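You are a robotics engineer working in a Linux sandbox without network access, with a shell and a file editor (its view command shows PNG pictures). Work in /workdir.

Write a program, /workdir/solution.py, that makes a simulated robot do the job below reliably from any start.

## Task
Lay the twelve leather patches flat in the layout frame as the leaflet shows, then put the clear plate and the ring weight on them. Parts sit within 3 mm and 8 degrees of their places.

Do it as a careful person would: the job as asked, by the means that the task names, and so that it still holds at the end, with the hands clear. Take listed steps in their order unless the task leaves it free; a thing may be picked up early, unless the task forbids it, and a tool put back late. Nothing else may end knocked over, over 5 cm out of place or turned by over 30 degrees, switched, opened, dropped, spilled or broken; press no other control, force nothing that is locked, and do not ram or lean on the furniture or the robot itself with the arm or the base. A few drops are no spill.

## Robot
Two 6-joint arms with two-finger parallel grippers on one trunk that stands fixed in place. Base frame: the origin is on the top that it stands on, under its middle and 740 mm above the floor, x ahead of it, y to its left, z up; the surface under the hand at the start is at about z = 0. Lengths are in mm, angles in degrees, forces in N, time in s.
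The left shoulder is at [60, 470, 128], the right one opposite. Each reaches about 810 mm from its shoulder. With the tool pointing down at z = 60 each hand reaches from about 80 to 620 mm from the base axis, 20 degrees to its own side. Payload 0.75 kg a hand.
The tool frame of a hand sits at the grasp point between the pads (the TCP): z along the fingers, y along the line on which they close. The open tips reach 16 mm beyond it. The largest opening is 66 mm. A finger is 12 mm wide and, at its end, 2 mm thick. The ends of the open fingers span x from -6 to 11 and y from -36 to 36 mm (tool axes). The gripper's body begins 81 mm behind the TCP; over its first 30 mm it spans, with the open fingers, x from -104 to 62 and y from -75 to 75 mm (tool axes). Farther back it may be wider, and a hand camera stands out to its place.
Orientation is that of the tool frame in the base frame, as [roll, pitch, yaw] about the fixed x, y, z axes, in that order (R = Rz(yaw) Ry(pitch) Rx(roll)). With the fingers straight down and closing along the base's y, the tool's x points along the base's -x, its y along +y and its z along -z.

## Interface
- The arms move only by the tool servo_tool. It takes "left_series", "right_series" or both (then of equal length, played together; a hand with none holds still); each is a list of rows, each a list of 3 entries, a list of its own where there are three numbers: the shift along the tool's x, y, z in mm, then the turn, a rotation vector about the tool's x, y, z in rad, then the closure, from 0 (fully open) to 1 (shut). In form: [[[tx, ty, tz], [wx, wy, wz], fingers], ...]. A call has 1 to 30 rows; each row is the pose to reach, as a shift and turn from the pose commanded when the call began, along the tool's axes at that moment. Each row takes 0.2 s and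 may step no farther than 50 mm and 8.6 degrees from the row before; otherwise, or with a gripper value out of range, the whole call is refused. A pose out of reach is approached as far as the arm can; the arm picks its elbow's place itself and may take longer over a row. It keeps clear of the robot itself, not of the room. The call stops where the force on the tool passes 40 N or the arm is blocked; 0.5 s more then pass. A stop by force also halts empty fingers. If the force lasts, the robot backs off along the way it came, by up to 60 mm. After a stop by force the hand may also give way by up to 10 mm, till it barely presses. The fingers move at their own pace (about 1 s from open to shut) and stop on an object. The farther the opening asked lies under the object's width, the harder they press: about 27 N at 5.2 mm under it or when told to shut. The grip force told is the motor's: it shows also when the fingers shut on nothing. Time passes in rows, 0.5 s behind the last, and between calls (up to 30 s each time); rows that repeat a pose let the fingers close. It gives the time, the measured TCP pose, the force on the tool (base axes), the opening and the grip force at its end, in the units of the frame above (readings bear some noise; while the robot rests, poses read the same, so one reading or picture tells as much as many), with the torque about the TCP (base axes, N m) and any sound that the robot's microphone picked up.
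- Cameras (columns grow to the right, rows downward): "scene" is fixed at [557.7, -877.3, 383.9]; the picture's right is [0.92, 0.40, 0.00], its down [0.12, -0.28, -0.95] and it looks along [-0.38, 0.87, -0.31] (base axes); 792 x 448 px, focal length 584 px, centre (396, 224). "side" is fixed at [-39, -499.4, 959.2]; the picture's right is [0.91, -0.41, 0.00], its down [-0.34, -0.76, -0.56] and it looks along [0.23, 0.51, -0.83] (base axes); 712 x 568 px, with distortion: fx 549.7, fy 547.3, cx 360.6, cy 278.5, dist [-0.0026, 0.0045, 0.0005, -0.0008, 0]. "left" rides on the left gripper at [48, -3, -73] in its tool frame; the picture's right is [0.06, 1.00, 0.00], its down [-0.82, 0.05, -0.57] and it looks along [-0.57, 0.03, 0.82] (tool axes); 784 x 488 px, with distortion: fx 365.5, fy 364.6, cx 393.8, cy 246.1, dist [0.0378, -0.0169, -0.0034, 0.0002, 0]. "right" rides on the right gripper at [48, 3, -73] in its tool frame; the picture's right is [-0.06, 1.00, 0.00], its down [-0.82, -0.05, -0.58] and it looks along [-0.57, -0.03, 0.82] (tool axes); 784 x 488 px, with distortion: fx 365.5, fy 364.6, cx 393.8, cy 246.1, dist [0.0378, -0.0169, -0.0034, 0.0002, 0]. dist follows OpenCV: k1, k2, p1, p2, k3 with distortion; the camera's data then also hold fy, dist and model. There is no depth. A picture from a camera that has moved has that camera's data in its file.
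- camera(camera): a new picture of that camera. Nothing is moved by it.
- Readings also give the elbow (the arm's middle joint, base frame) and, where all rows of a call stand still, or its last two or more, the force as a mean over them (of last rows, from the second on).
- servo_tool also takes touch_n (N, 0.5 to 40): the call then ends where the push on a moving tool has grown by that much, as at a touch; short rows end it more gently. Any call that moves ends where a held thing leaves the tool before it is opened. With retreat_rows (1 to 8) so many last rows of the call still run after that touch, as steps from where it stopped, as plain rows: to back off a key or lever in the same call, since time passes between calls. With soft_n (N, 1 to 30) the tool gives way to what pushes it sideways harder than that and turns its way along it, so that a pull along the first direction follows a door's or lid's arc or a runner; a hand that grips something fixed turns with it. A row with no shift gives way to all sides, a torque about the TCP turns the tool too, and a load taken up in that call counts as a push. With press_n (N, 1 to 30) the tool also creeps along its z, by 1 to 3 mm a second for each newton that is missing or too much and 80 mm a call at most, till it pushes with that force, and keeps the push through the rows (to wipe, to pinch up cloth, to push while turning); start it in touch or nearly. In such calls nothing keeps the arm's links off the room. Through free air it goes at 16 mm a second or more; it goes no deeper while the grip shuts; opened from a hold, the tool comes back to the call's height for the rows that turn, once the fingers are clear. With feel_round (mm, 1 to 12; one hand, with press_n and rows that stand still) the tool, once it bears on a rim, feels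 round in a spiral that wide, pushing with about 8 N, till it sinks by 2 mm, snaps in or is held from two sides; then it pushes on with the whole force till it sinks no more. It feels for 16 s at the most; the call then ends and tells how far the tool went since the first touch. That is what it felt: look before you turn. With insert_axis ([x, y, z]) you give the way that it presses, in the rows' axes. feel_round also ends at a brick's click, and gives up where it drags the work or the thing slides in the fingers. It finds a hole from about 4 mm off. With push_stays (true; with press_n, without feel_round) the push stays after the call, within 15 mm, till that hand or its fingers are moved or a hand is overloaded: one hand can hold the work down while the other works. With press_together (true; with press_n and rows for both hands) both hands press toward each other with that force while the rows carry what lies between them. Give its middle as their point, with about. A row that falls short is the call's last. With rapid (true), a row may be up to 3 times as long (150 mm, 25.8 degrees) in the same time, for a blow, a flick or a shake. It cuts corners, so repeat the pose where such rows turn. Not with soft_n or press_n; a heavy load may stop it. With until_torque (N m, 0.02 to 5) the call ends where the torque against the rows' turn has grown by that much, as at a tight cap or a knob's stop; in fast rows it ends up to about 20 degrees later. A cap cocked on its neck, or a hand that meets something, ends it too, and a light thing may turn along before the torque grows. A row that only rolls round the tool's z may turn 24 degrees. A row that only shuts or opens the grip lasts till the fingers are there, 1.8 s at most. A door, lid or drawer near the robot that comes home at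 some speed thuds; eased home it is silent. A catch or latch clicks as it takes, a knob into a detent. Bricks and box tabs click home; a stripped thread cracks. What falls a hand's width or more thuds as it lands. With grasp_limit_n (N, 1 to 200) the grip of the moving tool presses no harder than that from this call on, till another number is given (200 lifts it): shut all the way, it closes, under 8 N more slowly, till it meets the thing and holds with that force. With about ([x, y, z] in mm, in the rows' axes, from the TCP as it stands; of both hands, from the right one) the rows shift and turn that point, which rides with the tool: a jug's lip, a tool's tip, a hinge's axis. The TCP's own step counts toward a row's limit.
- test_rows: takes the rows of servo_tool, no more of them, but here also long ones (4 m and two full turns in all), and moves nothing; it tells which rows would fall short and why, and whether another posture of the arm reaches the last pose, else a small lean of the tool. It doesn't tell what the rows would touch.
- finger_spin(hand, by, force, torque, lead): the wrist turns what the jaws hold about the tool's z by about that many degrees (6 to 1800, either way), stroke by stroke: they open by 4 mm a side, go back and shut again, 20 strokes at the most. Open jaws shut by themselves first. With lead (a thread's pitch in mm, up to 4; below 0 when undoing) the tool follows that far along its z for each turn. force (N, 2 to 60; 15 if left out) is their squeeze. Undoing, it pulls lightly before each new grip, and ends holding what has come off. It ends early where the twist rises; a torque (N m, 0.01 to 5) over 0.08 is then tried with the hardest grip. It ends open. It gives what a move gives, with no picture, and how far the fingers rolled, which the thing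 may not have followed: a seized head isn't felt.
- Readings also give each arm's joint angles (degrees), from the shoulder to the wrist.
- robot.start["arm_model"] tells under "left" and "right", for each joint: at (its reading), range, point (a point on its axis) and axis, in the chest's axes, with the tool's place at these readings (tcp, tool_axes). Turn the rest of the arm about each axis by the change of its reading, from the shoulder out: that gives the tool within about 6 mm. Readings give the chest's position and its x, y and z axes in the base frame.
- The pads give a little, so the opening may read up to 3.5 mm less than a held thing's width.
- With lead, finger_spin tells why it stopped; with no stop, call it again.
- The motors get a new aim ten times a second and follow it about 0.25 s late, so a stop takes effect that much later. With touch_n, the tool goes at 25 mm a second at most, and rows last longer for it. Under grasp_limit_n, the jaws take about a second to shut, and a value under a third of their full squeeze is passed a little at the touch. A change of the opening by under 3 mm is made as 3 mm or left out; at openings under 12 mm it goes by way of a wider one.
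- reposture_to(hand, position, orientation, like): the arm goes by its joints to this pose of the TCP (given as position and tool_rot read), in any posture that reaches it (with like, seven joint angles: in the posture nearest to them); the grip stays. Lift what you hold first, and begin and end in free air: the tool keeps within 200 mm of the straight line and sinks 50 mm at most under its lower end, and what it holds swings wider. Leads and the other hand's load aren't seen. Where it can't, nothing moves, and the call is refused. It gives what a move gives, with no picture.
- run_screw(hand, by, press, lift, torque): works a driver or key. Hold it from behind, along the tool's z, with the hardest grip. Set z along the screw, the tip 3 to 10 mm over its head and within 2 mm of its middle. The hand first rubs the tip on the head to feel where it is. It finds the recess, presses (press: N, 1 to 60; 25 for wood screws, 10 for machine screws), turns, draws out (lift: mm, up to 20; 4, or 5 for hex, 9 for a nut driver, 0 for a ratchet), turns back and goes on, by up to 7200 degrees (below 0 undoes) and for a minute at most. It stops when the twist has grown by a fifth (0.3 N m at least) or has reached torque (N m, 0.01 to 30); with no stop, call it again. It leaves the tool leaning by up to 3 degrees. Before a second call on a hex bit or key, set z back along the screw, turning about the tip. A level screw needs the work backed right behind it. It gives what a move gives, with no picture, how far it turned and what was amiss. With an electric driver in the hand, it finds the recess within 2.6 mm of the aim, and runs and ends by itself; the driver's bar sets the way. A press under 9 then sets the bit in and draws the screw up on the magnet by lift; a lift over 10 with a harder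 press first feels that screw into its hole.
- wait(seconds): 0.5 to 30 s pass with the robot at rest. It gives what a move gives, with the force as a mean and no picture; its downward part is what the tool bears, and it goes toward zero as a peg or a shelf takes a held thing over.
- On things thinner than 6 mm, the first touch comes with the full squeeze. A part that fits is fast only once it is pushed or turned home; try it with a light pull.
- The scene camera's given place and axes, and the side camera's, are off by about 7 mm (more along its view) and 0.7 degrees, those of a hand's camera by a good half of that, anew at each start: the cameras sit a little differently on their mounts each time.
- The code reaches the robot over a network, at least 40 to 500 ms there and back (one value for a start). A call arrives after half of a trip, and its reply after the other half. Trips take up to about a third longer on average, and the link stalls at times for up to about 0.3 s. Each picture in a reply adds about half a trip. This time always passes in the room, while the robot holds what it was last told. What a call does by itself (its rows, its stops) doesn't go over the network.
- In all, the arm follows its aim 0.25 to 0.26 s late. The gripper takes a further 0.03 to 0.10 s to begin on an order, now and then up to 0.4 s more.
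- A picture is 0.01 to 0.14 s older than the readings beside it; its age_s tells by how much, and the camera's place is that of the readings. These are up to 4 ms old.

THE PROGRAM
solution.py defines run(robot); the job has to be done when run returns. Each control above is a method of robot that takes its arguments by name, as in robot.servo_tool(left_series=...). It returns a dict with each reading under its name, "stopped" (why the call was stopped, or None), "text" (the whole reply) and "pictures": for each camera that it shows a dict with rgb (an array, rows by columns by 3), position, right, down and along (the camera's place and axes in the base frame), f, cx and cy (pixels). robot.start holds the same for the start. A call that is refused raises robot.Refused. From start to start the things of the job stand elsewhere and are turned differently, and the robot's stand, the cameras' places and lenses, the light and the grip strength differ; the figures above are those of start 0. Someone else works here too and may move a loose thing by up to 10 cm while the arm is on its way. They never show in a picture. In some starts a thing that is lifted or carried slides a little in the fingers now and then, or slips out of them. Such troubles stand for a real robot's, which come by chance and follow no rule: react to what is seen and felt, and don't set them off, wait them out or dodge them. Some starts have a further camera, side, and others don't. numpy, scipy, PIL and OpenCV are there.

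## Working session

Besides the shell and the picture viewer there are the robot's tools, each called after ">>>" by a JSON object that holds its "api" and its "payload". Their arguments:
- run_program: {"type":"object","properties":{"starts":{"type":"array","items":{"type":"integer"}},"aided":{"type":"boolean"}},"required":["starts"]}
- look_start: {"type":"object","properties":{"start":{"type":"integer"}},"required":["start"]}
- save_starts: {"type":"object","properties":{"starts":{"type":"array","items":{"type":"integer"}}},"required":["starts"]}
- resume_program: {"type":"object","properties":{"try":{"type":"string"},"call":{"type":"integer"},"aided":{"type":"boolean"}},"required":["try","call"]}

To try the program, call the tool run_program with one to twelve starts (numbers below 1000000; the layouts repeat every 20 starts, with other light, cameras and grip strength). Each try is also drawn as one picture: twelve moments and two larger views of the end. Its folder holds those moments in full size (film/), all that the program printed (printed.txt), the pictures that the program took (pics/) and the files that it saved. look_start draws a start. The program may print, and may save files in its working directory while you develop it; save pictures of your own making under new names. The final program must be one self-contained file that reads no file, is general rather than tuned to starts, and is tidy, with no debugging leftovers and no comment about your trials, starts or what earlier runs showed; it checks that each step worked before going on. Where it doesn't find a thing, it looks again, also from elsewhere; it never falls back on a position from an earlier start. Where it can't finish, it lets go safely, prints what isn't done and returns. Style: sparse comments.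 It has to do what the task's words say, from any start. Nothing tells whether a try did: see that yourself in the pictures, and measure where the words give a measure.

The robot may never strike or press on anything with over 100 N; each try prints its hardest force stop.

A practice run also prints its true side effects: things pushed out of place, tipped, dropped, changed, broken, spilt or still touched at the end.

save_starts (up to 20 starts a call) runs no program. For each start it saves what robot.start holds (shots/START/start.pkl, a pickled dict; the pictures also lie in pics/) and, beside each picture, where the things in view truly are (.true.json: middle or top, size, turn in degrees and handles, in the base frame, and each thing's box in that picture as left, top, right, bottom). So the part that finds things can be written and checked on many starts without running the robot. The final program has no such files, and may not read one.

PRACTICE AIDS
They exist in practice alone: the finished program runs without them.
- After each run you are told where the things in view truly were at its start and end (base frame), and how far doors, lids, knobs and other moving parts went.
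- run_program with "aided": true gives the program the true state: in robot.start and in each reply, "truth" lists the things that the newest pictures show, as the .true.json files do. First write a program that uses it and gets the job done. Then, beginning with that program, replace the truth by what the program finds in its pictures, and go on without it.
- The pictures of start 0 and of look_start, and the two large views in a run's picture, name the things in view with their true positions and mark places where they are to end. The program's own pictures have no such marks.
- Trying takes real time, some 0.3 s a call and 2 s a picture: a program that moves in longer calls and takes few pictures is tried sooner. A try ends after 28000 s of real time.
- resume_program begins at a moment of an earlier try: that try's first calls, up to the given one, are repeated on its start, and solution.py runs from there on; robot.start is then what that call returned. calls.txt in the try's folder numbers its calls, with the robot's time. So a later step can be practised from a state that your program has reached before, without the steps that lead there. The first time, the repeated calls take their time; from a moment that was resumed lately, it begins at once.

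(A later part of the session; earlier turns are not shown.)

```bash
cd /workdir && cat src/40_table.py
```

```text
# ---------------------------------------------------------------- getting about and finding things

CARRY_Z, POST_CLEAR_Z = 55., 94.
NARROW, WIDE = (10, 4, 3), (28, 14, 6, 4, 3)
PARK = (250., 390., 140.)
NEARBY = [(20, 0), (90, 0), (-50, 0), (20, 90), (20, -90), (-100, 0), (-50, 90), (-50, -90)]
TOUR = [(x, y) for y in (-60, -220, 300, 100, -370, 420) for x in (440, 360, 290, 220, 140, 60)]


class Table:
    """The arms, and what is known of the things on the table."""

    def __init__(self, robot):
        self.robot = robot
        self.patches = [Patch(column, row) for column in range(4) for row in range(3)]
        self.frame, self.plate, self.ring = Frame(self.patches), Plate(), Ring()
        self.parts = [*self.patches, self.plate, self.ring]
        self.estimate = Estimate([self.frame, *self.parts])
        self.arms = [Arm(robot, name, self.estimate) for name in ("right", "left")]
        self.pedestals, self.bad_spots = [], []

    def place_of(self, thing):
        if thing.rest is not None:
            return self.frame.pose @ thing.rest
        return None if thing.lost else thing.pose

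    def obstacles(self, but=None):
        """The footprint and top height of everything that is known to stand about."""
        blocks = [(circle(PEDESTAL_RADIUS, 8, p), PEDESTAL_Z) for p in self.pedestals]
        for thing in (self.frame, *self.parts):
            T = self.place_of(thing)
            if thing is not but and T is not None:
                blocks += [(footprint(T, corners), T[2, 3] + top) for corners, top in thing.blocks()]
        return blocks

    def clear_height(self, arm, a, b):
        way = np.linspace(a[:2, 3], b[:2, 3], 30)
        reach = 75 + (norm(arm.load.corners, axis=1).max() if arm.load else 0)
        near = [top for corners, top in self.obstacles() if room_inside(corners, way).max() > -reach]
        return max(CARRY_Z, max(near, default=0) + 13)

    def travel(self, arm, goal):
        """Up, across above all that stands in the way, and down."""
        here = arm.tool
        z = self.clear_height(arm, here, goal)
        if arm.lowest(here) < z - 6:
            arm.move(arm.at_height(here, z), step=14.)
        if arm.lowest(goal) < z - 3:
            arm.move(arm.at_height(goal, z))
        arm.move(goal, step=14. if arm.lowest(goal) < z - 3 else 28.)

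    def withdraw(self, arm):
        """Draw an empty hand straight up, and open it."""
        if arm.lowest(arm.tool) < CARRY_Z - 6:
            arm.move(arm.at_height(arm.tool, self.clear_height(arm, arm.tool, arm.tool)), step=12.)
        arm.grip(FULL_OPENING)

    def park(self, arm):
        if arm.tool[1, 3] * arm.side < PARK[1] - 30 or arm.lowest(arm.tool) < CARRY_Z + 30:
            self.travel(arm, hand_pose(np.multiply(PARK, [1, arm.side, 1])))

    def use(self, arm):
        for other in self.arms:
            if other is not arm:
                self.park(other)

    def has_room(self, arm, T):
        if norm(T[:2, 3]) > 190:
            return True
        self.use(arm)
        return arm.clears_trunk(T)

    def look(self, arm):
        """A picture with the arm's load blanked out, once its place in the fingers is measured anew."""
        view = arm.look()
        if not arm.load:
            return view
        seen = best_fit(view, arm.load, arm.tool @ arm.hold, (spread(1, 1, arm.load.sway, 2), NARROW),
                        (spread(4, 4, 8, 10), WIDE))
        if not seen:
            raise Unseen("the %s is not seen in the hand" % arm.load.name)
        arm.hold = inv(arm.tool) @ seen.pose
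        return view.without(arm.load, seen.pose)

    def look_down(self, arm, x, y):
        """A wide view. It is taken from lower down far out on the right, where the tray hangs."""
        self.use(arm)
        self.travel(arm, arm.within_reach(hand_pose([x, y, 105 if x > 340 and y < -120 else 150], 0, -12)))
        return self.look(arm)

    def accept(self, view, thing, seen):
        """Learn from a sighting. Gives the thing's pose as this picture shows it."""
        local = inv(view.camera) @ seen.pose
        self.estimate.learn(view.arm, thing, seen)
        return view.camera @ local

    def sight(self, view, thing):
        """Follow a thing from where it should be; if it is not about there, it is lost."""
        doubt, moved = self.estimate.expect(view.arm, thing)[1], spread(6, 0, 0, 4)
        upset = moved if thing is self.frame else spread(6, 5, 6, 4)
        seen = best_fit(view, thing, thing.pose, (doubt, NARROW), (doubt + moved, WIDE), (doubt + upset, WIDE))
        if not seen:
            thing.lost = True
            raise Trouble("the %s is not where it was" % thing.name)
        if self.estimate.surprises(view.arm, thing, seen):
            self.estimate.loosen(thing, upset)
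        return self.accept(view, thing, seen)

    def detect(self, view, thing, centre, z=None, taken=()):
        """The best sighting of a thing round the centre, but not at the taken poses.

        Without z it may lie higher or lower, and tilted.
        """
        view = view.in_glare()
        doubt, reaches = (spread(8, 8, 4, 4), (12, 6, 4, 3)) if z is None else (spread(3, 2, .5, 4), (6, 3, 3))
        if thing is self.plate:
            guesses = search_plate(view, thing, centre, 180)
        elif z is None:
            guesses = search(view, thing, thing.usual_z, centre, 180, (.92, .96, 1, 1.04, 1.08))
        else:
            guesses = search(view, thing, z, centre, 180, (1,))
        guesses = [T for T in guesses if all(norm(view.project(T[:3, 3]) - view.project(P[:3, 3])) > 16 for P in taken)]
        trials = [track(view, thing, T, doubt, reaches) for T in guesses]
        trials = [seen for seen in trials if seen and seen.beats(*thing.to_find) and thing.plausible(view, seen.pose)]
        return max(trials, key=lambda seen: seen.agree - tilt_of(seen.pose) / 100, default=None)

    def adopt(self, view, thing, seen, z=None):
        """Take a thing that was found anew into the estimate."""
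        if thing.pose is None or thing is not self.frame or self.estimate.surprises(view.arm, thing, seen):
            T = level([*seen.pose[:2, 3], seen.pose[2, 3] if z is None else z], yaw_of(seen.pose))
            self.estimate.put(thing, T, spread(50, 8, 4, 20) if z is None else spread(50, .2, .05, 20))
        thing.lost = False
        self.accept(view, thing, seen)
        if z is None:
            self.estimate.loosen(thing, spread(1, 2, 2, 1))

    def spot(self, view, thing, centre):
        """Look for a thing anywhere but where other patches are known to lie."""
        others = [self.place_of(p) for p in self.patches if p is not thing and thing in self.patches]
        seen = self.detect(view, thing, centre, taken=[T for T in others if T is not None])
        if seen:
            self.adopt(view, thing, seen, 0. if thing is self.frame else None)
        return bool(seen)

    def scan(self, view, centre):
        """Tell which patch is on each pedestal in view: the one whose shape matches best."""
        loose = [p for p in self.patches if p.rest is None and all(arm.load is not p for arm in self.arms)]
        places = [self.place_of(p)[:2, 3] for p in self.patches if p.rest is not None]
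        trials = [(self.detect(view, p, centre, PEDESTAL_Z), p) for p in loose]
        for seen, patch in sorted([t for t in trials if t[0]], key=lambda t: -t[0].agree):
            here = seen.pose[:2, 3]
            if seen.beats(.88, .75) and all(norm(here - p) > 20 for p in places):
                places.append(here)
                if patch.lost or norm(here - patch.pose[:2, 3]) > 20:
                    self.adopt(view, patch, seen, PEDESTAL_Z)
                    self.pedestals.append(patch.pose[:2, 3])

    def find(self, thing):
        """Look for a thing round its last place, then all over the table."""
        nearby = [] if thing.pose is None else thing.pose[:2, 3] + NEARBY
        for x, y in [*nearby, *TOUR, *np.add(TOUR, [30, 55])]:
            view = self.look_down(self.arms[int(y > 0)], max(x, 60 if abs(y) < 250 else 130), y)
            if thing in self.patches and abs(y) > 120:
                self.scan(view, (x, y))
            if not thing.lost or self.spot(view, thing, (x, y)):
                return
        raise Missing("the %s is not to be found" % thing.name)

    def wake(self, arm):
        if arm.elbow < STRAIGHT + 15:
            arm.fold()
        arm.go_to(arm.aim)
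        arm.mount = find_mount(self.robot.start["pictures"][arm.name], arm)

    def circle_frame(self, arm):
        """Find the frame, and view it from two more sides. Gives the place from where it was found."""
        for x, y in ((300, 20), (380, 20), (220, 20), (300, 130), (300, -90)):
            view = self.look_down(arm, x, y)
            arm.wood = view.wood()
            if self.spot(view, self.frame, (x, y)):
                break
        else:
            raise Missing("the %s arm does not see the layout frame" % arm.name)
        for place, yaw in (((0, 0, 75), 0), ((0, 110 * arm.side, 90), -50 * arm.side)):
            self.travel(arm, arm.within_reach(hand_pose(carry(self.frame.pose, place), yaw)))
            self.sight(self.look(arm), self.frame)
        return x, y

    def calibrate(self):
        """The frame tells how both arms truly stand. The first view is repeated, to show that it stayed put."""
        self.estimate.forget()
        places = [self.circle_frame(arm) for arm in self.arms]
        before = self.frame.pose
        after = self.sight(self.look_down(self.arms[0], *places[0]), self.frame)
        if abs(shift_between(before, after)).max() > 3:
            raise Trouble("the layout frame has been moved")

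    def survey(self, arm):
        """Find the parts on this arm's side."""
        middle = 300 * arm.side + 33
        for y in middle + arm.side * np.array([-88, 0, 88]):
            self.scan(self.look_down(arm, 220, y), (260, y))
        for x in (350, 440):
            view = self.look_down(arm, x, middle)
            for thing in (self.plate, self.ring):
                if thing.lost:
                    self.spot(view, thing, (x, middle))
```

```bash
cd /workdir && cat src/50_job.py
```

```text
# ---------------------------------------------------------------- the job

RELAY_COST = 40.


def resting(T):
    return level(T[:3, 3], yaw_of(T)) if tilt_of(T) < 3 else T


class Job(Table):
    def seats(self, part):
        """The poses in the frame that are right for a part."""
        return [self.plate.rest @ seat if part is self.ring else seat for seat in part.seats]

    def free_spot(self, part):
        """A place on the bare table that both arms reach, to hand a part over; None if there is none."""
        spots = np.array([[x, y] for x in range(40, 470, 10) for y in range(-150, 160, 10)], float)
        radius = norm(part.corners, axis=1).max()
        room = np.min([*[-room_inside(corners, spots) - radius - 12 for corners, _ in self.obstacles(part)],
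                       *[norm(spots - p, axis=1) - radius - 62 for p in self.pedestals],
                       *[norm(spots - p, axis=1) - 60 for p in self.bad_spots],
                       *[565 - norm(spots - SHOULDER[:2] * [1, side], axis=1) for side in (1, -1)],
                       norm(spots, axis=1) - radius - 75], 0)
        return spots[room.argmax()] if room.max() > -8 else None

    def grasp_pose(self, arm, part, grip, obstacles):
        """The tool's pose for a grip, raised till the fingertips clear what is under them, and how awkward it is."""
        wanted = resting(part.pose) @ grip.tool
        T = arm.eased(wanted)
        tips = tip_corners(T, grip.width + grip.play)
        under = [top for corners, top in obstacles if room_inside(corners, tips[:, :2]).max() > -grip.play / 8]
        floor = max(under + [part.pose[2, 3] if part.pose[2, 3] < BOARD_Z + 3 else BOARD_Z])
        by = max(floor + .5 - tips[:, 2].min(), 0)
        lean = abs(turn_of((inv(wanted) @ T)[:3, :3]))
        return raised(T, by), 8 * by + 50 * max(by - 3.6, 0) + 12 * lean[0] + 3 * lean[1]

    def plan(self, part):
        """The arm and the grip that best take a part to its seat, or else to where the other arm can."""
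        seats = [self.frame.pose @ seat for seat in self.seats(part)]
        spot, obstacles, options = self.free_spot(part), self.obstacles(part), []
        for arm in self.arms:
            for grip in part.grips:
                start, cost = self.grasp_pose(arm, part, grip, obstacles)
                cost += grip.cost + arm.strain(start, part.lift, part.heavy)
                if np.isfinite(cost):
                    options.append((cost, arm, grip, start))
        relay = RELAY_COST * (1 + 2 * part.heavy) if spot is not None and norm(part.pose[:2, 3] - spot) > 50 else np.inf
        best = (np.inf, None, None)
        for cost, arm, grip, start in sorted(options, key=lambda option: option[0]):
            if cost < best[0]:
                cost += min(relay, *[arm.strain(seat @ grip.tool, part.lift, part.heavy) for seat in seats])
            if cost < best[0] and self.has_room(arm, start):
                best = cost, arm, grip
        if best[1] is None:
            raise Missing("the %s is out of reach" % part.name)
        return best[1:]

    def fetch(self, part):
        arm, grip = self.plan(part)
        self.use(arm)
        arm.closure = 1 - (grip.width + grip.play) / FULL_OPENING
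        hover = resting(part.pose) @ grip.tool
        self.travel(arm, arm.at_height(hover, self.clear_height(arm, hover, hover)))
        before = part.pose
        self.sight(self.look(arm), part)
        if abs(shift_between(before, part.pose)).max() > 8:
            raise Trouble("the %s lies elsewhere than it seemed" % part.name)
        grip.cost += 15
        for above, across in ((part.height + 5 if part is not self.plate else 20, 3), (2.5, grip.play / 6)):
            goal = self.grasp_pose(arm, part, grip, self.obstacles(part))[0]
            arm.move(raised(goal, above), step=12.)
            if not arm.settle(raised(goal, above), across, 2., 2., tries=20):
                raise Trouble("the hand does not come to rest at the %s" % part.name)
            if above > 3:
                self.sight(self.look(arm), part)
        arm.descend(goal, 1.)
        hold = inv(arm.tool) @ resting(part.pose)
        arm.grip(0, grasp_limit_n=part.squeeze)
        hold[1, 3] = inv(grip.tool)[1, 3]
        arm.set_load(part, hold)
        part.lost = True
        if abs(arm.opening - grip.width + 2) > 6:
            raise Unseen("the grip on the %s is %.0f mm wide" % (part.name, arm.opening))
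        grip.cost -= 15
        arm.move(arm.at_height(arm.tool, self.clear_height(arm, arm.tool, arm.tool)), step=12.)

    def release(self, arm, play):
        """Let go, and draw the fingers straight up."""
        part, T = arm.load, arm.tool @ arm.hold
        arm.grip(arm.opening + play)
        arm.set_load(None)
        self.estimate.put(part, T, spread(3, 3, 2, 4))
        arm.move(raised(arm.tool, 8), arm.at_height(arm.tool, self.clear_height(arm, arm.tool, arm.tool)), step=12.)

    def set_down(self, arm):
        """Put the load on the bare table, or else back where it was taken from."""
        part, spot = arm.load, self.free_spot(arm.load)
        place = resting(part.pose)
        if spot is not None:
            turned = {by: level([*spot, 0], yaw_of(self.frame.pose) + by) for by in range(-165, 181, 15)}
            costs = {by: arm.strain(T @ inv(arm.hold), CARRY_Z, bend=30) + abs(by) / 4 for by, T in turned.items()}
            places = (turned[by] for by in sorted(costs, key=costs.get) if np.isfinite(costs[by]))
            place = next((T for T in places if self.has_room(arm, T @ inv(arm.hold))), place)
        goal = arm.at_height(place @ inv(arm.hold), place[2, 3] + (0 if part.heavy else 1))
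        self.travel(arm, raised(goal, 26))
        try:
            for above in (18, 11, 4):
                arm.descend(raised(goal, above), 3.)
            arm.settle(raised(goal, 4), 4, 2, 4)
            arm.descend(goal, 1.)
        except Trouble:
            self.bad_spots.append(place[:2, 3])
            raise
        self.release(arm, 14)
        self.estimate.put(part, level([*part.pose[:2, 3], place[2, 3]], yaw_of(part.pose)), spread(4, .2, .05, 5))

    def line_up(self, arm, seat):
        """Bring the load exactly over its seat, as the camera shows them both. Gives the tool's pose for the seat."""
        part = arm.load
        across, angle = (.9, .4) if part.heavy else (.7, .9)
        for slack in np.linspace(1, 1.7, 9):
            T = self.sight(self.look(arm), self.frame) @ seat
            goal, point = arm.at_height(T @ inv(arm.hold), T[2, 3] + part.poise), arm.hold[:3, 3]
            miss = shift_between(arm.tool @ arm.hold, goal @ arm.hold)
            worst = max(norm(miss[:2]) / across, -miss[2] / 1.8, abs(miss[5]) / angle, norm(miss[3:5]) / 1.5)
            if worst < slack and miss[2] < 1.8:
                return T @ inv(arm.hold)
            if norm(miss[:2]) > 15:
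                self.travel(arm, raised(goal, part.lift - part.poise))
            elif norm(miss[:3]) > 9 or norm(miss[:2]) > 3:
                arm.move(raised(goal, 5), step=10.)
            else:
                arm.settle(goal, across * .6, 1.3, angle * .6, tries=16, point=point)
        raise Trouble("the %s does not line up" % part.name)

    def thread(self, arm, goal):
        """Lower the load over the pins or the post."""
        part, hold = arm.load, arm.hold
        for height in np.arange(part.poise - 11, 4, -12):
            arm.descend(raised(goal, height), 3.)
            if height > part.poise - 12:
                self.look(arm)
                slid = shift_between(hold, arm.hold)
                if norm(slid[:3]) > 3 or norm(slid[3:5]) > 2:
                    raise Trouble("the %s caught on its way down" % part.name)
        arm.descend(raised(goal, -2), 3.5)

    def deliver(self, arm):
        part = arm.load
        self.use(arm)
        strain, seat = min(((arm.strain(self.frame.pose @ seat @ inv(arm.hold), part.lift, bend=31), seat)
                            for seat in self.seats(part)), key=lambda option: option[0])
        if np.isinf(strain):
            if not part.heavy:
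                self.sight(self.look_down(arm, *self.frame.pose[:2, 3] + [-40, 40 * arm.side]), self.frame)
            return self.set_down(arm)
        goal = self.frame.pose @ seat @ inv(arm.hold)
        self.travel(arm, arm.at_height(goal, self.clear_height(arm, goal, goal)))
        goal = self.line_up(arm, seat @ part.aim)
        if part.heavy:
            self.thread(arm, goal)
        self.release(arm, 20 if part.heavy else 4.5)
        part.pose = self.frame.pose @ seat

    def hover_over(self, part):
        """Bring a camera over a part, unless one is there."""
        goal = hand_pose([*part.pose[:2, 3], part.pose[2, 3] + part.lift + 25 * part.heavy], yaw_of(self.frame.pose))
        for arm in self.arms:
            if norm(carry(arm.tool, TIPS)[:2] - part.pose[:2, 3]) < 25 and tilt_of(arm.tool) > 168:
                return arm
        arm = self.arms[int(part.pose[1, 3] > 0)]
        self.use(arm)
        self.travel(arm, arm.within_reach(goal))
        return arm

    def nudge(self, arm, patch, T, seat):
        """Slide a patch that rides on a rib into its cell, under the shut fingertips."""
        corner = patch.corners[patch.room(inv(self.frame.pose) @ T).argmin()]
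        start, end = (carry(P, [*corner * .35, patch.height]) for P in (T, seat))
        way = np.r_[(end - start)[:2], 0]
        goal = pose(start, arm.tool[:3, :3]) @ pose(-TIPS)
        arm.closure = 1.
        arm.move(raised(goal, 8), step=12.)
        arm.settle(raised(goal, 3), 3, 1.5, 5)
        arm.descend(raised(goal, -2), 4.5)
        touch, push = carry(arm.tool, TIPS), way
        for _ in range(4):
            arm.move(pose([*(touch - start + push)[:2], -3]) @ goal, step=1., touching=True)
            short = norm(way) + .5 - (carry(arm.tool, TIPS) - touch) @ unit(way)
            if short < .5:
                break
            push = push + unit(way) * min(short, 2.5)
        patch.pose = seat
        self.withdraw(arm)

    def check(self, part, seat):
        """Look at a part that is about at its seat. It counts as laid only if it lies well."""
        arm = self.hover_over(part)
        view = self.look(arm)
        frame = self.sight(view.without(part, part.pose), self.frame)
        if part is self.ring:
            view = view.without(self.plate, frame @ self.plate.rest)
        guess = inv(self.frame.pose) @ part.pose
        guess = frame @ level([*guess[:2, 3], seat[2, 3]], yaw_of(guess))
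        seen = best_fit(view, part, guess, (spread(1.5, .2, .2, 3), NARROW), (spread(2, 2, 3, 3), NARROW),
                        (spread(4, 2, 3, 5), WIDE))
        if not seen:
            part.lost = True
            raise Trouble("the %s is not seen in the frame" % part.name)
        rest = inv(frame) @ seen.pose
        if part.lies_well(rest):
            part.rest = rest
            return
        self.estimate.put(part, seen.pose, spread(1, 1, 1.5, 2))
        part.misfits += 1
        if not part.heavy and part.misfits % 4:
            self.nudge(arm, part, seen.pose, frame @ seat)

    def near_seat(self, part):
        for seat in self.seats(part):
            miss = shift_between(self.frame.pose @ seat, part.pose)
            if norm(miss[:2]) < 7 and abs(miss[2]) < 6 and (abs(miss[5]) < 10 or part is self.ring):
                return seat

    def step(self, part):
        """Do whatever comes next for a part."""
        holder = next((arm for arm in self.arms if arm.load is part), None)
        if self.frame.lost:
            self.find(self.frame)
        elif holder:
            self.deliver(holder)
        elif part.lost:
            self.find(part)
        elif self.near_seat(part) is not None and (part.misfits == 0 or not part.heavy and part.misfits % 4):
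            self.check(part, self.near_seat(part))
        else:
            self.fetch(part)
            part.misfits = 0

    def recover(self, trouble):
        """Find out what the hands still hold. A load that is held badly is put down."""
        for arm in self.arms:
            if arm.load:
                arm.call("wait", seconds=.5)
                if arm.opening < max(arm.held_opening - 10, 8):
                    part, T = arm.load, arm.tool @ arm.hold
                    arm.set_load(None)
                    part.pose = T
                elif isinstance(trouble, Unseen):
                    self.let_go(arm)
            if not arm.load and arm.closure > 0:
                self.withdraw(arm)

    def let_go(self, arm):
        part = arm.load
        if arm.lowest(arm.tool) < part.pose[2, 3] + 5 and norm((arm.tool @ arm.hold - part.pose)[:2, 3]) < 15:
            self.release(arm, 10)
        else:
            self.set_down(arm)
        part.lost = True

    def insist(self, action, *arguments):
        """Repeat an action till it goes through."""
        for _ in range(8):
            try:
                return action(*arguments)
            except Missing:
                raise
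            except Trouble as trouble:
                reason = str(trouble)
                with suppress(Trouble):
                    self.recover(trouble)
        raise Missing(reason)

    def bring(self, part):
        for _ in range(24):
            if part.rest is not None:
                return
            self.insist(self.step, part)
        raise Missing("the %s could not be laid" % part.name)

    def review(self):
        """Look over the laid patches. Gives those that are not seen where they were."""
        if self.frame.lost:
            self.find(self.frame)
        x, y = self.frame.pose[:2, 3]
        arm, amiss = self.arms[int(y > 0)], self.patches
        for ahead in (-35, 35):
            view = self.look_down(arm, x + ahead, y)
            frame = self.sight(view, self.frame)
            seen = {p: best_fit(view, p, frame @ p.rest, (spread(.5, .3, .5, 1), (5, 3))) for p in amiss}
            amiss = [p for p in amiss if not seen[p] or norm((inv(frame) @ seen[p].pose - p.rest)[:2, 3]) > 1.2]
        return amiss

    def work(self):
        for arm in self.arms:
            self.insist(self.wake, arm)
        self.insist(self.calibrate)
        for arm in self.arms:
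            self.insist(self.survey, arm)
        for part in self.parts:
            if part.lost:
                self.insist(self.find, part)
        for patch in self.patches:
            self.bring(patch)
        for patch in self.insist(self.review):
            self.estimate.put(patch, self.frame.pose @ patch.rest, spread(2, 1, 1, 3))
            patch.misfits = 0
            self.bring(patch)
        self.bring(self.plate)
        self.bring(self.ring)


def run(robot):
    job = Job(robot)
    try:
        job.work()
    except Trouble as trouble:
        print("stopped:", trouble)
    for arm in job.arms:
        with suppress(Trouble):
            if arm.load:
                job.let_go(arm)
            job.park(arm)
    undone = [part.name for part in job.parts if part.rest is None]
    print("not done: " + ", ".join(undone) if undone else "done")
```

```bash
cd /workdir && cat src/90_debug.py; cat tmp/ed.py tmp/g.sh tmp/vw.py tmp/core.py; cat tmp/t32.py; cat tmp/t33.py
```

```text
# ================= debug wrapper
import pickle, traceback, sys, types, os, io, time
np.set_printoptions(precision=2, suppress=True, linewidth=200)
_run = run
RESUME = None
_out = io.StringIO()
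def D(*a): print(*a, file=_out)
_print = print
def print(*a, **k):
    _print(*a, **k)
    if 'file' not in k: _print('!!', *a, file=_out)
class _Log:
    def __init__(s, robot):
        s.r, s.start, s.Refused, s.log, s.n, s.t = robot, robot.start, robot.Refused, [], 0, 0
        s.log.append(('start', None, s.strip(robot.start)))
    def strip(s, d):
        d = dict(d); d['pictures'] = {k: {a: b for a, b in v.items() if a != 'rgb'} for k, v in d.get('pictures', {}).items()}; d.pop('text', None)
        return d
    def __getattr__(s, name):
        def f(**kw):
            d = getattr(s.r, name)(**kw); s.n += 1; s.log.append((name, kw, s.strip(d))); s.t = d.get('t', s.t)
            if name == 'camera': D('      [pic %d %s]' % (s.n, kw['camera']))
            elif d.get('stopped'): D('      [call %d] %s' % (s.n, d['stopped']))
            if d.get('sound') or 'thud' in d.get('text', ''): D('      [call %d] sound' % s.n, d.get('sound'))
            return d
        return f
class _P(pickle.Pickler):
    def persistent_id(s, o):
        if isinstance(o, _Log): return 'robot'
        if isinstance(o, type) and globals().get(o.__name__) is o and o.__module__ == __name__: return o.__name__
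def _load(path, robot=None):
    class U(pickle.Unpickler):
        def persistent_load(s, k): return robot if k == 'robot' else globals()[k]
    return U(open(path, 'rb')).load()
def _wrap(cls, name, before=None, after=None):
    f = getattr(cls, name)
    def g(self, *a, **k):
        n = self.robot.n
        if before: before(self, *a, **k)
        r = f(self, *a, **k)
        if after: after(self, r, n, *a, **k)
        return r
    setattr(cls, name, g)
def _p6(T): return shift_between(pose(), T)
def _after_settle(self, ok, n, goal, *a, **k):
    p = pose(k.get('point', TIPS)); D('      settle', ok, self.robot.n - n, shift_between(self.tool @ p, goal @ p))
_wrap(Arm, 'settle', after=_after_settle)
_wrap(Arm, 'descend', after=lambda s, r, n, goal, slack: D('      descend', s.robot.n - n, shift_between(s.tool, goal)))
_wrap(Arm, 'grip', after=lambda s, r, n, o, **k: D('      grip', round(o, 1), '->', s.opening))
def _ck(self, part):
    D('STEP', part.name, 'call', self.robot.n, 't', self.robot.t); _P(open('ck_%d.pkl' % self.robot.n, 'wb')).dump(self)
_wrap(Job, 'step', before=_ck)
for _n in ('fetch', 'deliver', 'set_down', 'check', 'nudge', 'find', 'thread', 'review', 'calibrate', 'survey', 'let_go'):
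    _wrap(Job, _n, before=lambda s, *a, _n=_n: D('  ' + _n, *[getattr(x, 'name', '') for x in a]))
_wrap(Job, 'plan', after=lambda s, r, n, p: D('    plan', r[0].name, 'cost %.0f width %.1f play %.0f tilt %.0f yaw %.0f' % (r[1].cost, r[1].width, r[1].play, 180 - tilt_of(r[1].tool), yaw_of(r[1].tool @ pose(R=DOWN))), 'at', _p6(p.pose)))
_wrap(Job, 'line_up', after=lambda s, r, n, arm, seat: D('    lined up', shift_between(r @ arm.hold, arm.tool @ arm.hold)))
_wrap(Job, 'survey', after=lambda s, r, n, arm: D('    found', [(t.name[:9], t.pose[:3, 3].round().tolist()) for t in [s.frame] + s.parts if not t.lost]))
_wrap(Job, 'accept', after=lambda s, r, n, v, t, seen: D('      ->', t.name, _p6(t.pose), 'seen-est', shift_between(t.pose, r)))
_said = {}
def _rec(self, trouble):
    k = str(trouble); _said[k] = _said.get(k, 0) + 1
    if _said[k] < 3: print('again (call %d):' % self.robot.n, k[:150])
    else: D('!! again', k)
_wrap(Job, 'recover', before=_rec)
_track, _views = track, []
def track(view, thing, guess, doubt, reaches=(12, 4, 3)):
    r = _track(view, thing, guess, doubt, reaches)
    who = sys._getframe(1).f_code.co_name
    if who == 'best_fit': who = sys._getframe(2).f_code.co_name
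    n = view.arm.robot.n
    if who not in ('detect', '<listcomp>') or (r and r.agree > .7):
        D('      %s %s:' % (who, thing.name), r and 'agree %.2f share %.2f shift %s' % (r.agree, r.share, shift_between(guess, r.pose) if who not in ('detect', '<listcomp>') else _p6(r.pose).round()))
    if who not in ('detect', '<listcomp>'):
        _views.append(dict(n=n, who=who, name=thing.name, guess=guess, doubt=doubt, reaches=reaches, cam=view.camera, tool=view.arm.tool, wood=view.arm.wood, mount=view.arm.mount, opening=view.arm.opening,
                           arm=view.arm.name, seen=r and (r.pose, r.agree, r.share, r.debug[0].astype(np.float32), r.debug[1].astype(np.float32))))
    return r
_L = []
def _truth(thing):
    tr = _L[0].log[-1][2].get('truth')
    if not tr: return ''
    tr = tr.get('things', tr) if isinstance(tr, dict) else tr
    key = 'leather' if isinstance(thing, Patch) else thing.name.split()[-1]
    t = min((t for t in tr if key in t['name']), key=lambda t: norm(np.array(t['centre'][:2]) - thing.pose[:2, 3]), default=None)
    return t and 'TRUTH tilt %s z %s' % (t['tilt'], t['foot_top_z'])
for _c in (Patch, Plate, Ring):
    def _lw(self, rest, f=_c.lies_well):
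        ok = f(self, rest); D('    REST', self.name, ok, shift_between(self.seats[0], rest), self.room(rest).min().round(2) if hasattr(self, 'room') else '', _truth(self)); return ok
    _c.lies_well = _lw
def run(robot):
    L = _Log(robot); _L[:] = [L]; t0 = time.process_time()
    try:
        if RESUME and not robot.start.get('t') == 0:
            job = _load(RESUME, L); L.n = int(RESUME.split('ck_')[1][:-4]); L.log += [('skip', None, {})] * L.n
            Job.__new__ = lambda cls, *a: job; Job.__init__ = lambda s, r: None
            Job.wake = Job.calibrate = Job.survey = lambda s, *a: None
        _run(L)
    except Exception: traceback.print_exc(file=sys.stdout); traceback.print_exc(file=_out)
    finally:
        pickle.dump(L.log, open('log.pkl', 'wb')); pickle.dump(_views, open('views.pkl', 'wb')); open('dbg.txt', 'w').write(_out.getvalue())
        _print('cpu %.0f s, nudges %d' % (time.process_time() - t0, _out.getvalue().count('  nudge')))
def ed(f,*pairs):
    f='/workdir/src/'+f; s=open(f).read()
    for a,b in zip(pairs[::2],pairs[1::2]):
        assert s.count(a)==1,(f,s.count(a),a[:70])
        s=s.replace(a,b)
    open(f,'w').write(s)
#!/bin/bash
# g.sh run pattern before after
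grep -m1 -B${3:-15} -A${4:-15} -F "$2" /workdir/runs/$1*/dbg.txt | grep -v -E "^ +->|detect layout" | sed -E 's/ patch of column /_/; s/layout frame/frame/; s/ +/ /g; s/share/sh/; s/shift//; s/agree //' | cut -c1-150
# exec after core. RV(run) gives .views (dicts), .view(rec) -> View, .truth(n)
import os
class RV:
    def __init__(s,d):
        s.d=sorted(glob.glob('/workdir/runs/%03d_*'%d))[-1] if isinstance(d,int) else glob.glob('/workdir/runs/'+d+'*')[0]
        s.log=pickle.load(open(s.d+'/log.pkl','rb')); s.views=pickle.load(open(s.d+'/views.pkl','rb'))
        files=[f for f in sorted(glob.glob(s.d+'/pics/*.png'),key=lambda f:int(os.path.basename(f).split('_')[0])) if not os.path.basename(f).startswith('000_')]
        cams=[i for i,l in enumerate(s.log) if l[0]=='camera']
        s.file=dict(zip(cams,files[len(files)-len(cams):] if len(files)>len(cams) else files))
        s.patches=[Patch(c,r) for c in range(4) for r in range(3)]
        s.things={t.name:t for t in s.patches+[Frame(s.patches),Plate(),Ring()]}
    def view(s,r):
        class A: mount=r['mount']; opening=r['opening']; camera=r['cam']; wood=r['wood']; tool=r['tool']
        p=dict(s.log[r['n']][2]['pictures'][r['arm']],rgb=cv2.imread(s.file[r['n']])[:,:,::-1].copy())
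        return View(p,A)
    def truth(s,n,T):
        tr=s.log[n][2].get('truth'); tr=tr.get('things',tr) if isinstance(tr,dict) else tr
        return tr and min((t for t in tr if 'leather' in t['name']),key=lambda t:norm(np.array(t['centre'][:2])-T[:2,3]),default=None)
def crop(v,pts,good,centre,half=110,sc=3,lines=()):
    im=np.clip(v.rgb[:,:,::-1]*190,0,255).astype(np.uint8)
    M=np.float32([[sc,0,(half-centre[0])*sc],[0,sc,(half*.8-centre[1])*sc]])
    im=cv2.warpAffine(im,M,(2*half*sc,int(1.6*half*sc)),flags=cv2.INTER_CUBIC)
    for L,c in lines: cv2.polylines(im,[((L@M[:,:2].T+M[:,2])*4).round().astype(np.int32)],True,c,1,cv2.LINE_AA,2)
    for p,g in zip(pts@M[:,:2].T+M[:,2],good): cv2.circle(im,tuple((p*4).round().astype(int)),7,(0,255,0) if g>.5 else (255,0,255),-1,cv2.LINE_AA,2)
    return im
import glob,pickle,time
for _f in sorted(glob.glob('/workdir/src/[0-5]*.py')): exec(compile(open(_f).read(),_f,'exec'))
np.set_printoptions(precision=2,suppress=True,linewidth=180)
class R0:
    def __init__(s,st): s.start=st
def draw(view,*ss):
    im=np.clip(view.rgb[:,:,::-1]*170,0,255).astype(np.uint8); im[view.free==0]=im[view.free==0]//2+np.uint8([40,0,0])
    for s in ss:
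        if s is None: continue
        for p,g in zip(*s.debug[:2]): cv2.circle(im,tuple((p*4).round().astype(int)),6,(0,255,0) if g>.5 else (255,0,255),-1,cv2.LINE_AA,2)
    return im
def sheet(ims,cols,sc,out='/workdir/tmp/a.jpg'):
    ims=[cv2.resize(i,None,fx=sc,fy=sc,interpolation=cv2.INTER_AREA) for i in ims]
    while len(ims)%cols: ims.append(ims[0]*0)
    cv2.imwrite(out,np.vstack([np.hstack(ims[i:i+cols]) for i in range(0,len(ims),cols)]))
# regression: re-track stored views with the current code
exec(open('/workdir/tmp/core.py').read()); exec(open('/workdir/tmp/vw.py').read())
import sys,collections
key=sys.argv[1]; S=collections.defaultdict(list)
for pat in sys.argv[2:]:
  for d in sorted(glob.glob('/workdir/runs/'+pat+'*')):
    try: R=RV(d.split('/')[-1])
    except Exception: continue
    done=set()
    for r in R.views:
        if key not in r['name'] or not r['seen'] or r['n'] not in R.file or (r['n'],r['name']) in done: continue
        done.add((r['n'],r['name'])); v=R.view(r); th=R.things[r['name']]
        s=track(v,th,r['guess'],r['doubt'],r['reaches'])
        if s is None: print('none',d,r['n']); continue
        e=shift_between(r['seen'][0],s.pose); S[r['who']].append([r['seen'][1],s.agree,s.share,norm(e[:2]),e[2],norm(e[3:5]),e[5]])
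        if s.agree<r['seen'][1]-.15 or s.agree<.7 or norm(e[:3])>1.5: print(d[-12:],r['n'],r['who'],r['name'],'%.2f -> %.2f sh %.2f'%(r['seen'][1],s.agree,s.share),e)
for k,v in S.items(): print(k,len(v),'old new share xy z tilt yaw\n',np.percentile(v,[5,50,95],axis=0))
exec(open('/workdir/tmp/core.py').read()); exec(open('/workdir/tmp/vw.py').read())
import sys; ims=[]; key=sys.argv[1]; half=int(sys.argv[2])
for a in sys.argv[3:]:
    d,n=a.split(':'); R=RV(d); r=[q for q in R.views if q['n']==int(n) and key in q['name']][-1]; v=R.view(r); th=R.things[r['name']]
    s=track(v,th,r['guess'],r['doubt'],r['reaches']); print(a,r['who'],round(s.agree,2),round(s.share,2),shift_between(r['guess'],s.pose))
    im=crop(v,s.debug[0],s.debug[1],v.project(carry(s.pose,[0,0,th.height/2])),half=half,sc=2)
    c=v.project(carry(s.pose,[0,0,th.height/2]))
    for p in (v.project(s.debug[4])-c+[half,half*.8])*2: cv2.circle(im,tuple(p.round().astype(int)),1,(0,255,255),-1)
    ims.append(im)
sheet(ims,min(3,len(ims)),1)
```

```bash
cd /workdir && ls runs | tail -15; ls runs/032_start130 | head -20; grep -n -i "grey patch of column 4" runs/032_start130/dbg.txt | head -40
```

```text
028_start113
028_start117
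029_start110
030_start113
031_start110
032_start114
032_start115
032_start118
032_start119
032_start121
032_start122
032_start123
032_start124
032_start125
032_start130
calls.txt
ck_106.pkl
ck_117.pkl
ck_118.pkl
ck_128.pkl
ck_143.pkl
ck_153.pkl
ck_166.pkl
ck_167.pkl
ck_175.pkl
ck_188.pkl
ck_189.pkl
ck_198.pkl
ck_209.pkl
ck_219.pkl
ck_228.pkl
ck_229.pkl
ck_237.pkl
ck_247.pkl
ck_248.pkl
34:      detect grey patch of column 4: agree 0.98 share 0.69 shift [ 244. -340.   17.    0.   -0.   -5.]
49:      detect grey patch of column 4: agree 0.89 share 0.79 shift [ 244. -340.   15.    0.   -0.  175.]
50:      detect grey patch of column 4: agree 0.92 share 0.61 shift [ 321. -170.   17.    0.    0.  -72.]
53:      -> grey patch of column 4 [ 244.05 -338.97   16.95    0.     -0.    174.87] seen-est [ 0.21 -0.32 -1.24  0.    0.06 -0.08]
63:      detect grey patch of column 4: agree 1.00 share 1.00 shift [ 244. -340.   16.   -0.   -0.   -5.]
73:      detect grey patch of column 4: agree 0.71 share 1.00 shift [254. 275.  18.  -0.  -0. 169.]
92:      detect grey patch of column 4: agree 0.71 share 0.54 shift [254. 273.  18.  -0.  -0. -89.]
579:STEP grey patch of column 4 call 367 t 432.4
580:  fetch grey patch of column 4
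583:      sight grey patch of column 4: agree 0.46 share 0.99 shift [ 0.08 -0.49 -0.07 -0.04  0.01  0.02]
584:      sight grey patch of column 4: agree 0.44 share 0.99 shift [ 0.05 -0.57 -0.06 -0.01  0.   -0.3 ]
585:      sight grey patch of column 4: agree 0.80 share 1.00 shift [  0.76  -1.01   2.39 -12.26  -1.01   3.51]
586:      sight grey patch of column 4: agree 0.46 share 0.99 shift [ 0.08 -0.49 -0.07 -0.04  0.01  0.02]
587:      sight grey patch of column 4: agree 0.44 share 0.99 shift [ 0.05 -0.57 -0.06 -0.01  0.   -0.3 ]
588:      sight grey patch of column 4: agree 0.80 share 1.00 shift [  0.76  -1.01   2.39 -12.26  -1.01   3.51]
589:      -> grey patch of column 4 [ 241.37 -340.15   16.98   -0.01    0.03  175.87] seen-est [  0.63   0.27   2.15 -11.86  -1.19   2.25]
592:      sight grey patch of column 4: agree 0.53 share 0.97 shift [ 0.19 -0.23 -0.06  0.01  0.01  0.02]
593:      sight grey patch of column 4: agree 0.66 share 0.96 shift [ 0.12 -0.19 -0.18  0.   -0.01 -3.38]
594:      sight grey patch of column 4: agree 0.78 share 0.97 shift [ 0.66 -0.29  1.46 -8.6  -0.07  1.68]
595:      sight grey patch of column 4: agree 0.53 share 0.97 shift [ 0.19 -0.23 -0.06  0.01  0.01  0.02]
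596:      sight grey patch of column 4: agree 0.66 share 0.96 shift [ 0.12 -0.19 -0.18  0.   -0.01 -3.38]
597:      sight grey patch of column 4: agree 0.78 share 0.97 shift [ 0.66 -0.29  1.46 -8.6  -0.07  1.68]
598:      -> grey patch of column 4 [ 241.34 -340.05   17.02   -0.01    0.08  175.99] seen-est [ 0.49 -0.05  1.25 -8.12 -0.34  1.5 ]
602:STEP grey patch of column 4 call 376 t 448.0
605:      look grey patch of column 4: agree 0.68 share 0.81 shift [-0.05 -0.33  0.92 -0.    0.04  1.45]
606:      look grey patch of column 4: agree 0.91 share 0.81 shift [-0.37 -0.1   2.59  6.96  2.64  2.08]
610:      look grey patch of column 4: agree 0.90 share 0.81 shift [ 0.52 -0.39 -0.78  0.    0.01  0.01]
615:      look grey patch of column 4: agree 0.89 share 0.81 shift [ 0.01 -0.01 -0.   -0.   -0.05  0.04]
620:STEP grey patch of column 4 call 398 t 472.2
621:  check grey patch of column 4 
625:      check grey patch of column 4: agree 0.64 share 0.87 shift [ 0.34 -0.16 -0.01 -0.01  0.01 -0.5 ]
626:      check grey patch of column 4: agree 0.72 share 0.87 shift [ 0.04 -0.4   1.06 -2.24  2.78 -1.82]
627:      check grey patch of column 4: agree 0.74 share 0.85 shift [-0.21 -0.45  1.53 -2.42  2.68 -1.91]
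628:      check grey patch of column 4: agree 0.64 share 0.87 shift [ 0.34 -0.16 -0.01 -0.01  0.01 -0.5 ]
629:      check grey patch of column 4: agree 0.72 share 0.87 shift [ 0.04 -0.4   1.06 -2.24  2.78 -1.82]
630:      check grey patch of column 4: agree 0.74 share 0.85 shift [-0.21 -0.45  1.53 -2.42  2.68 -1.91]
631:    REST grey patch of column 4 True [-0.01 -0.4   1.06 -2.28  2.75 -1.83] 0.18 
710:      review grey patch of column 4: agree 0.93 share 0.67 shift [ 0.16 -0.6   0.08  0.03  0.05  0.49]
```

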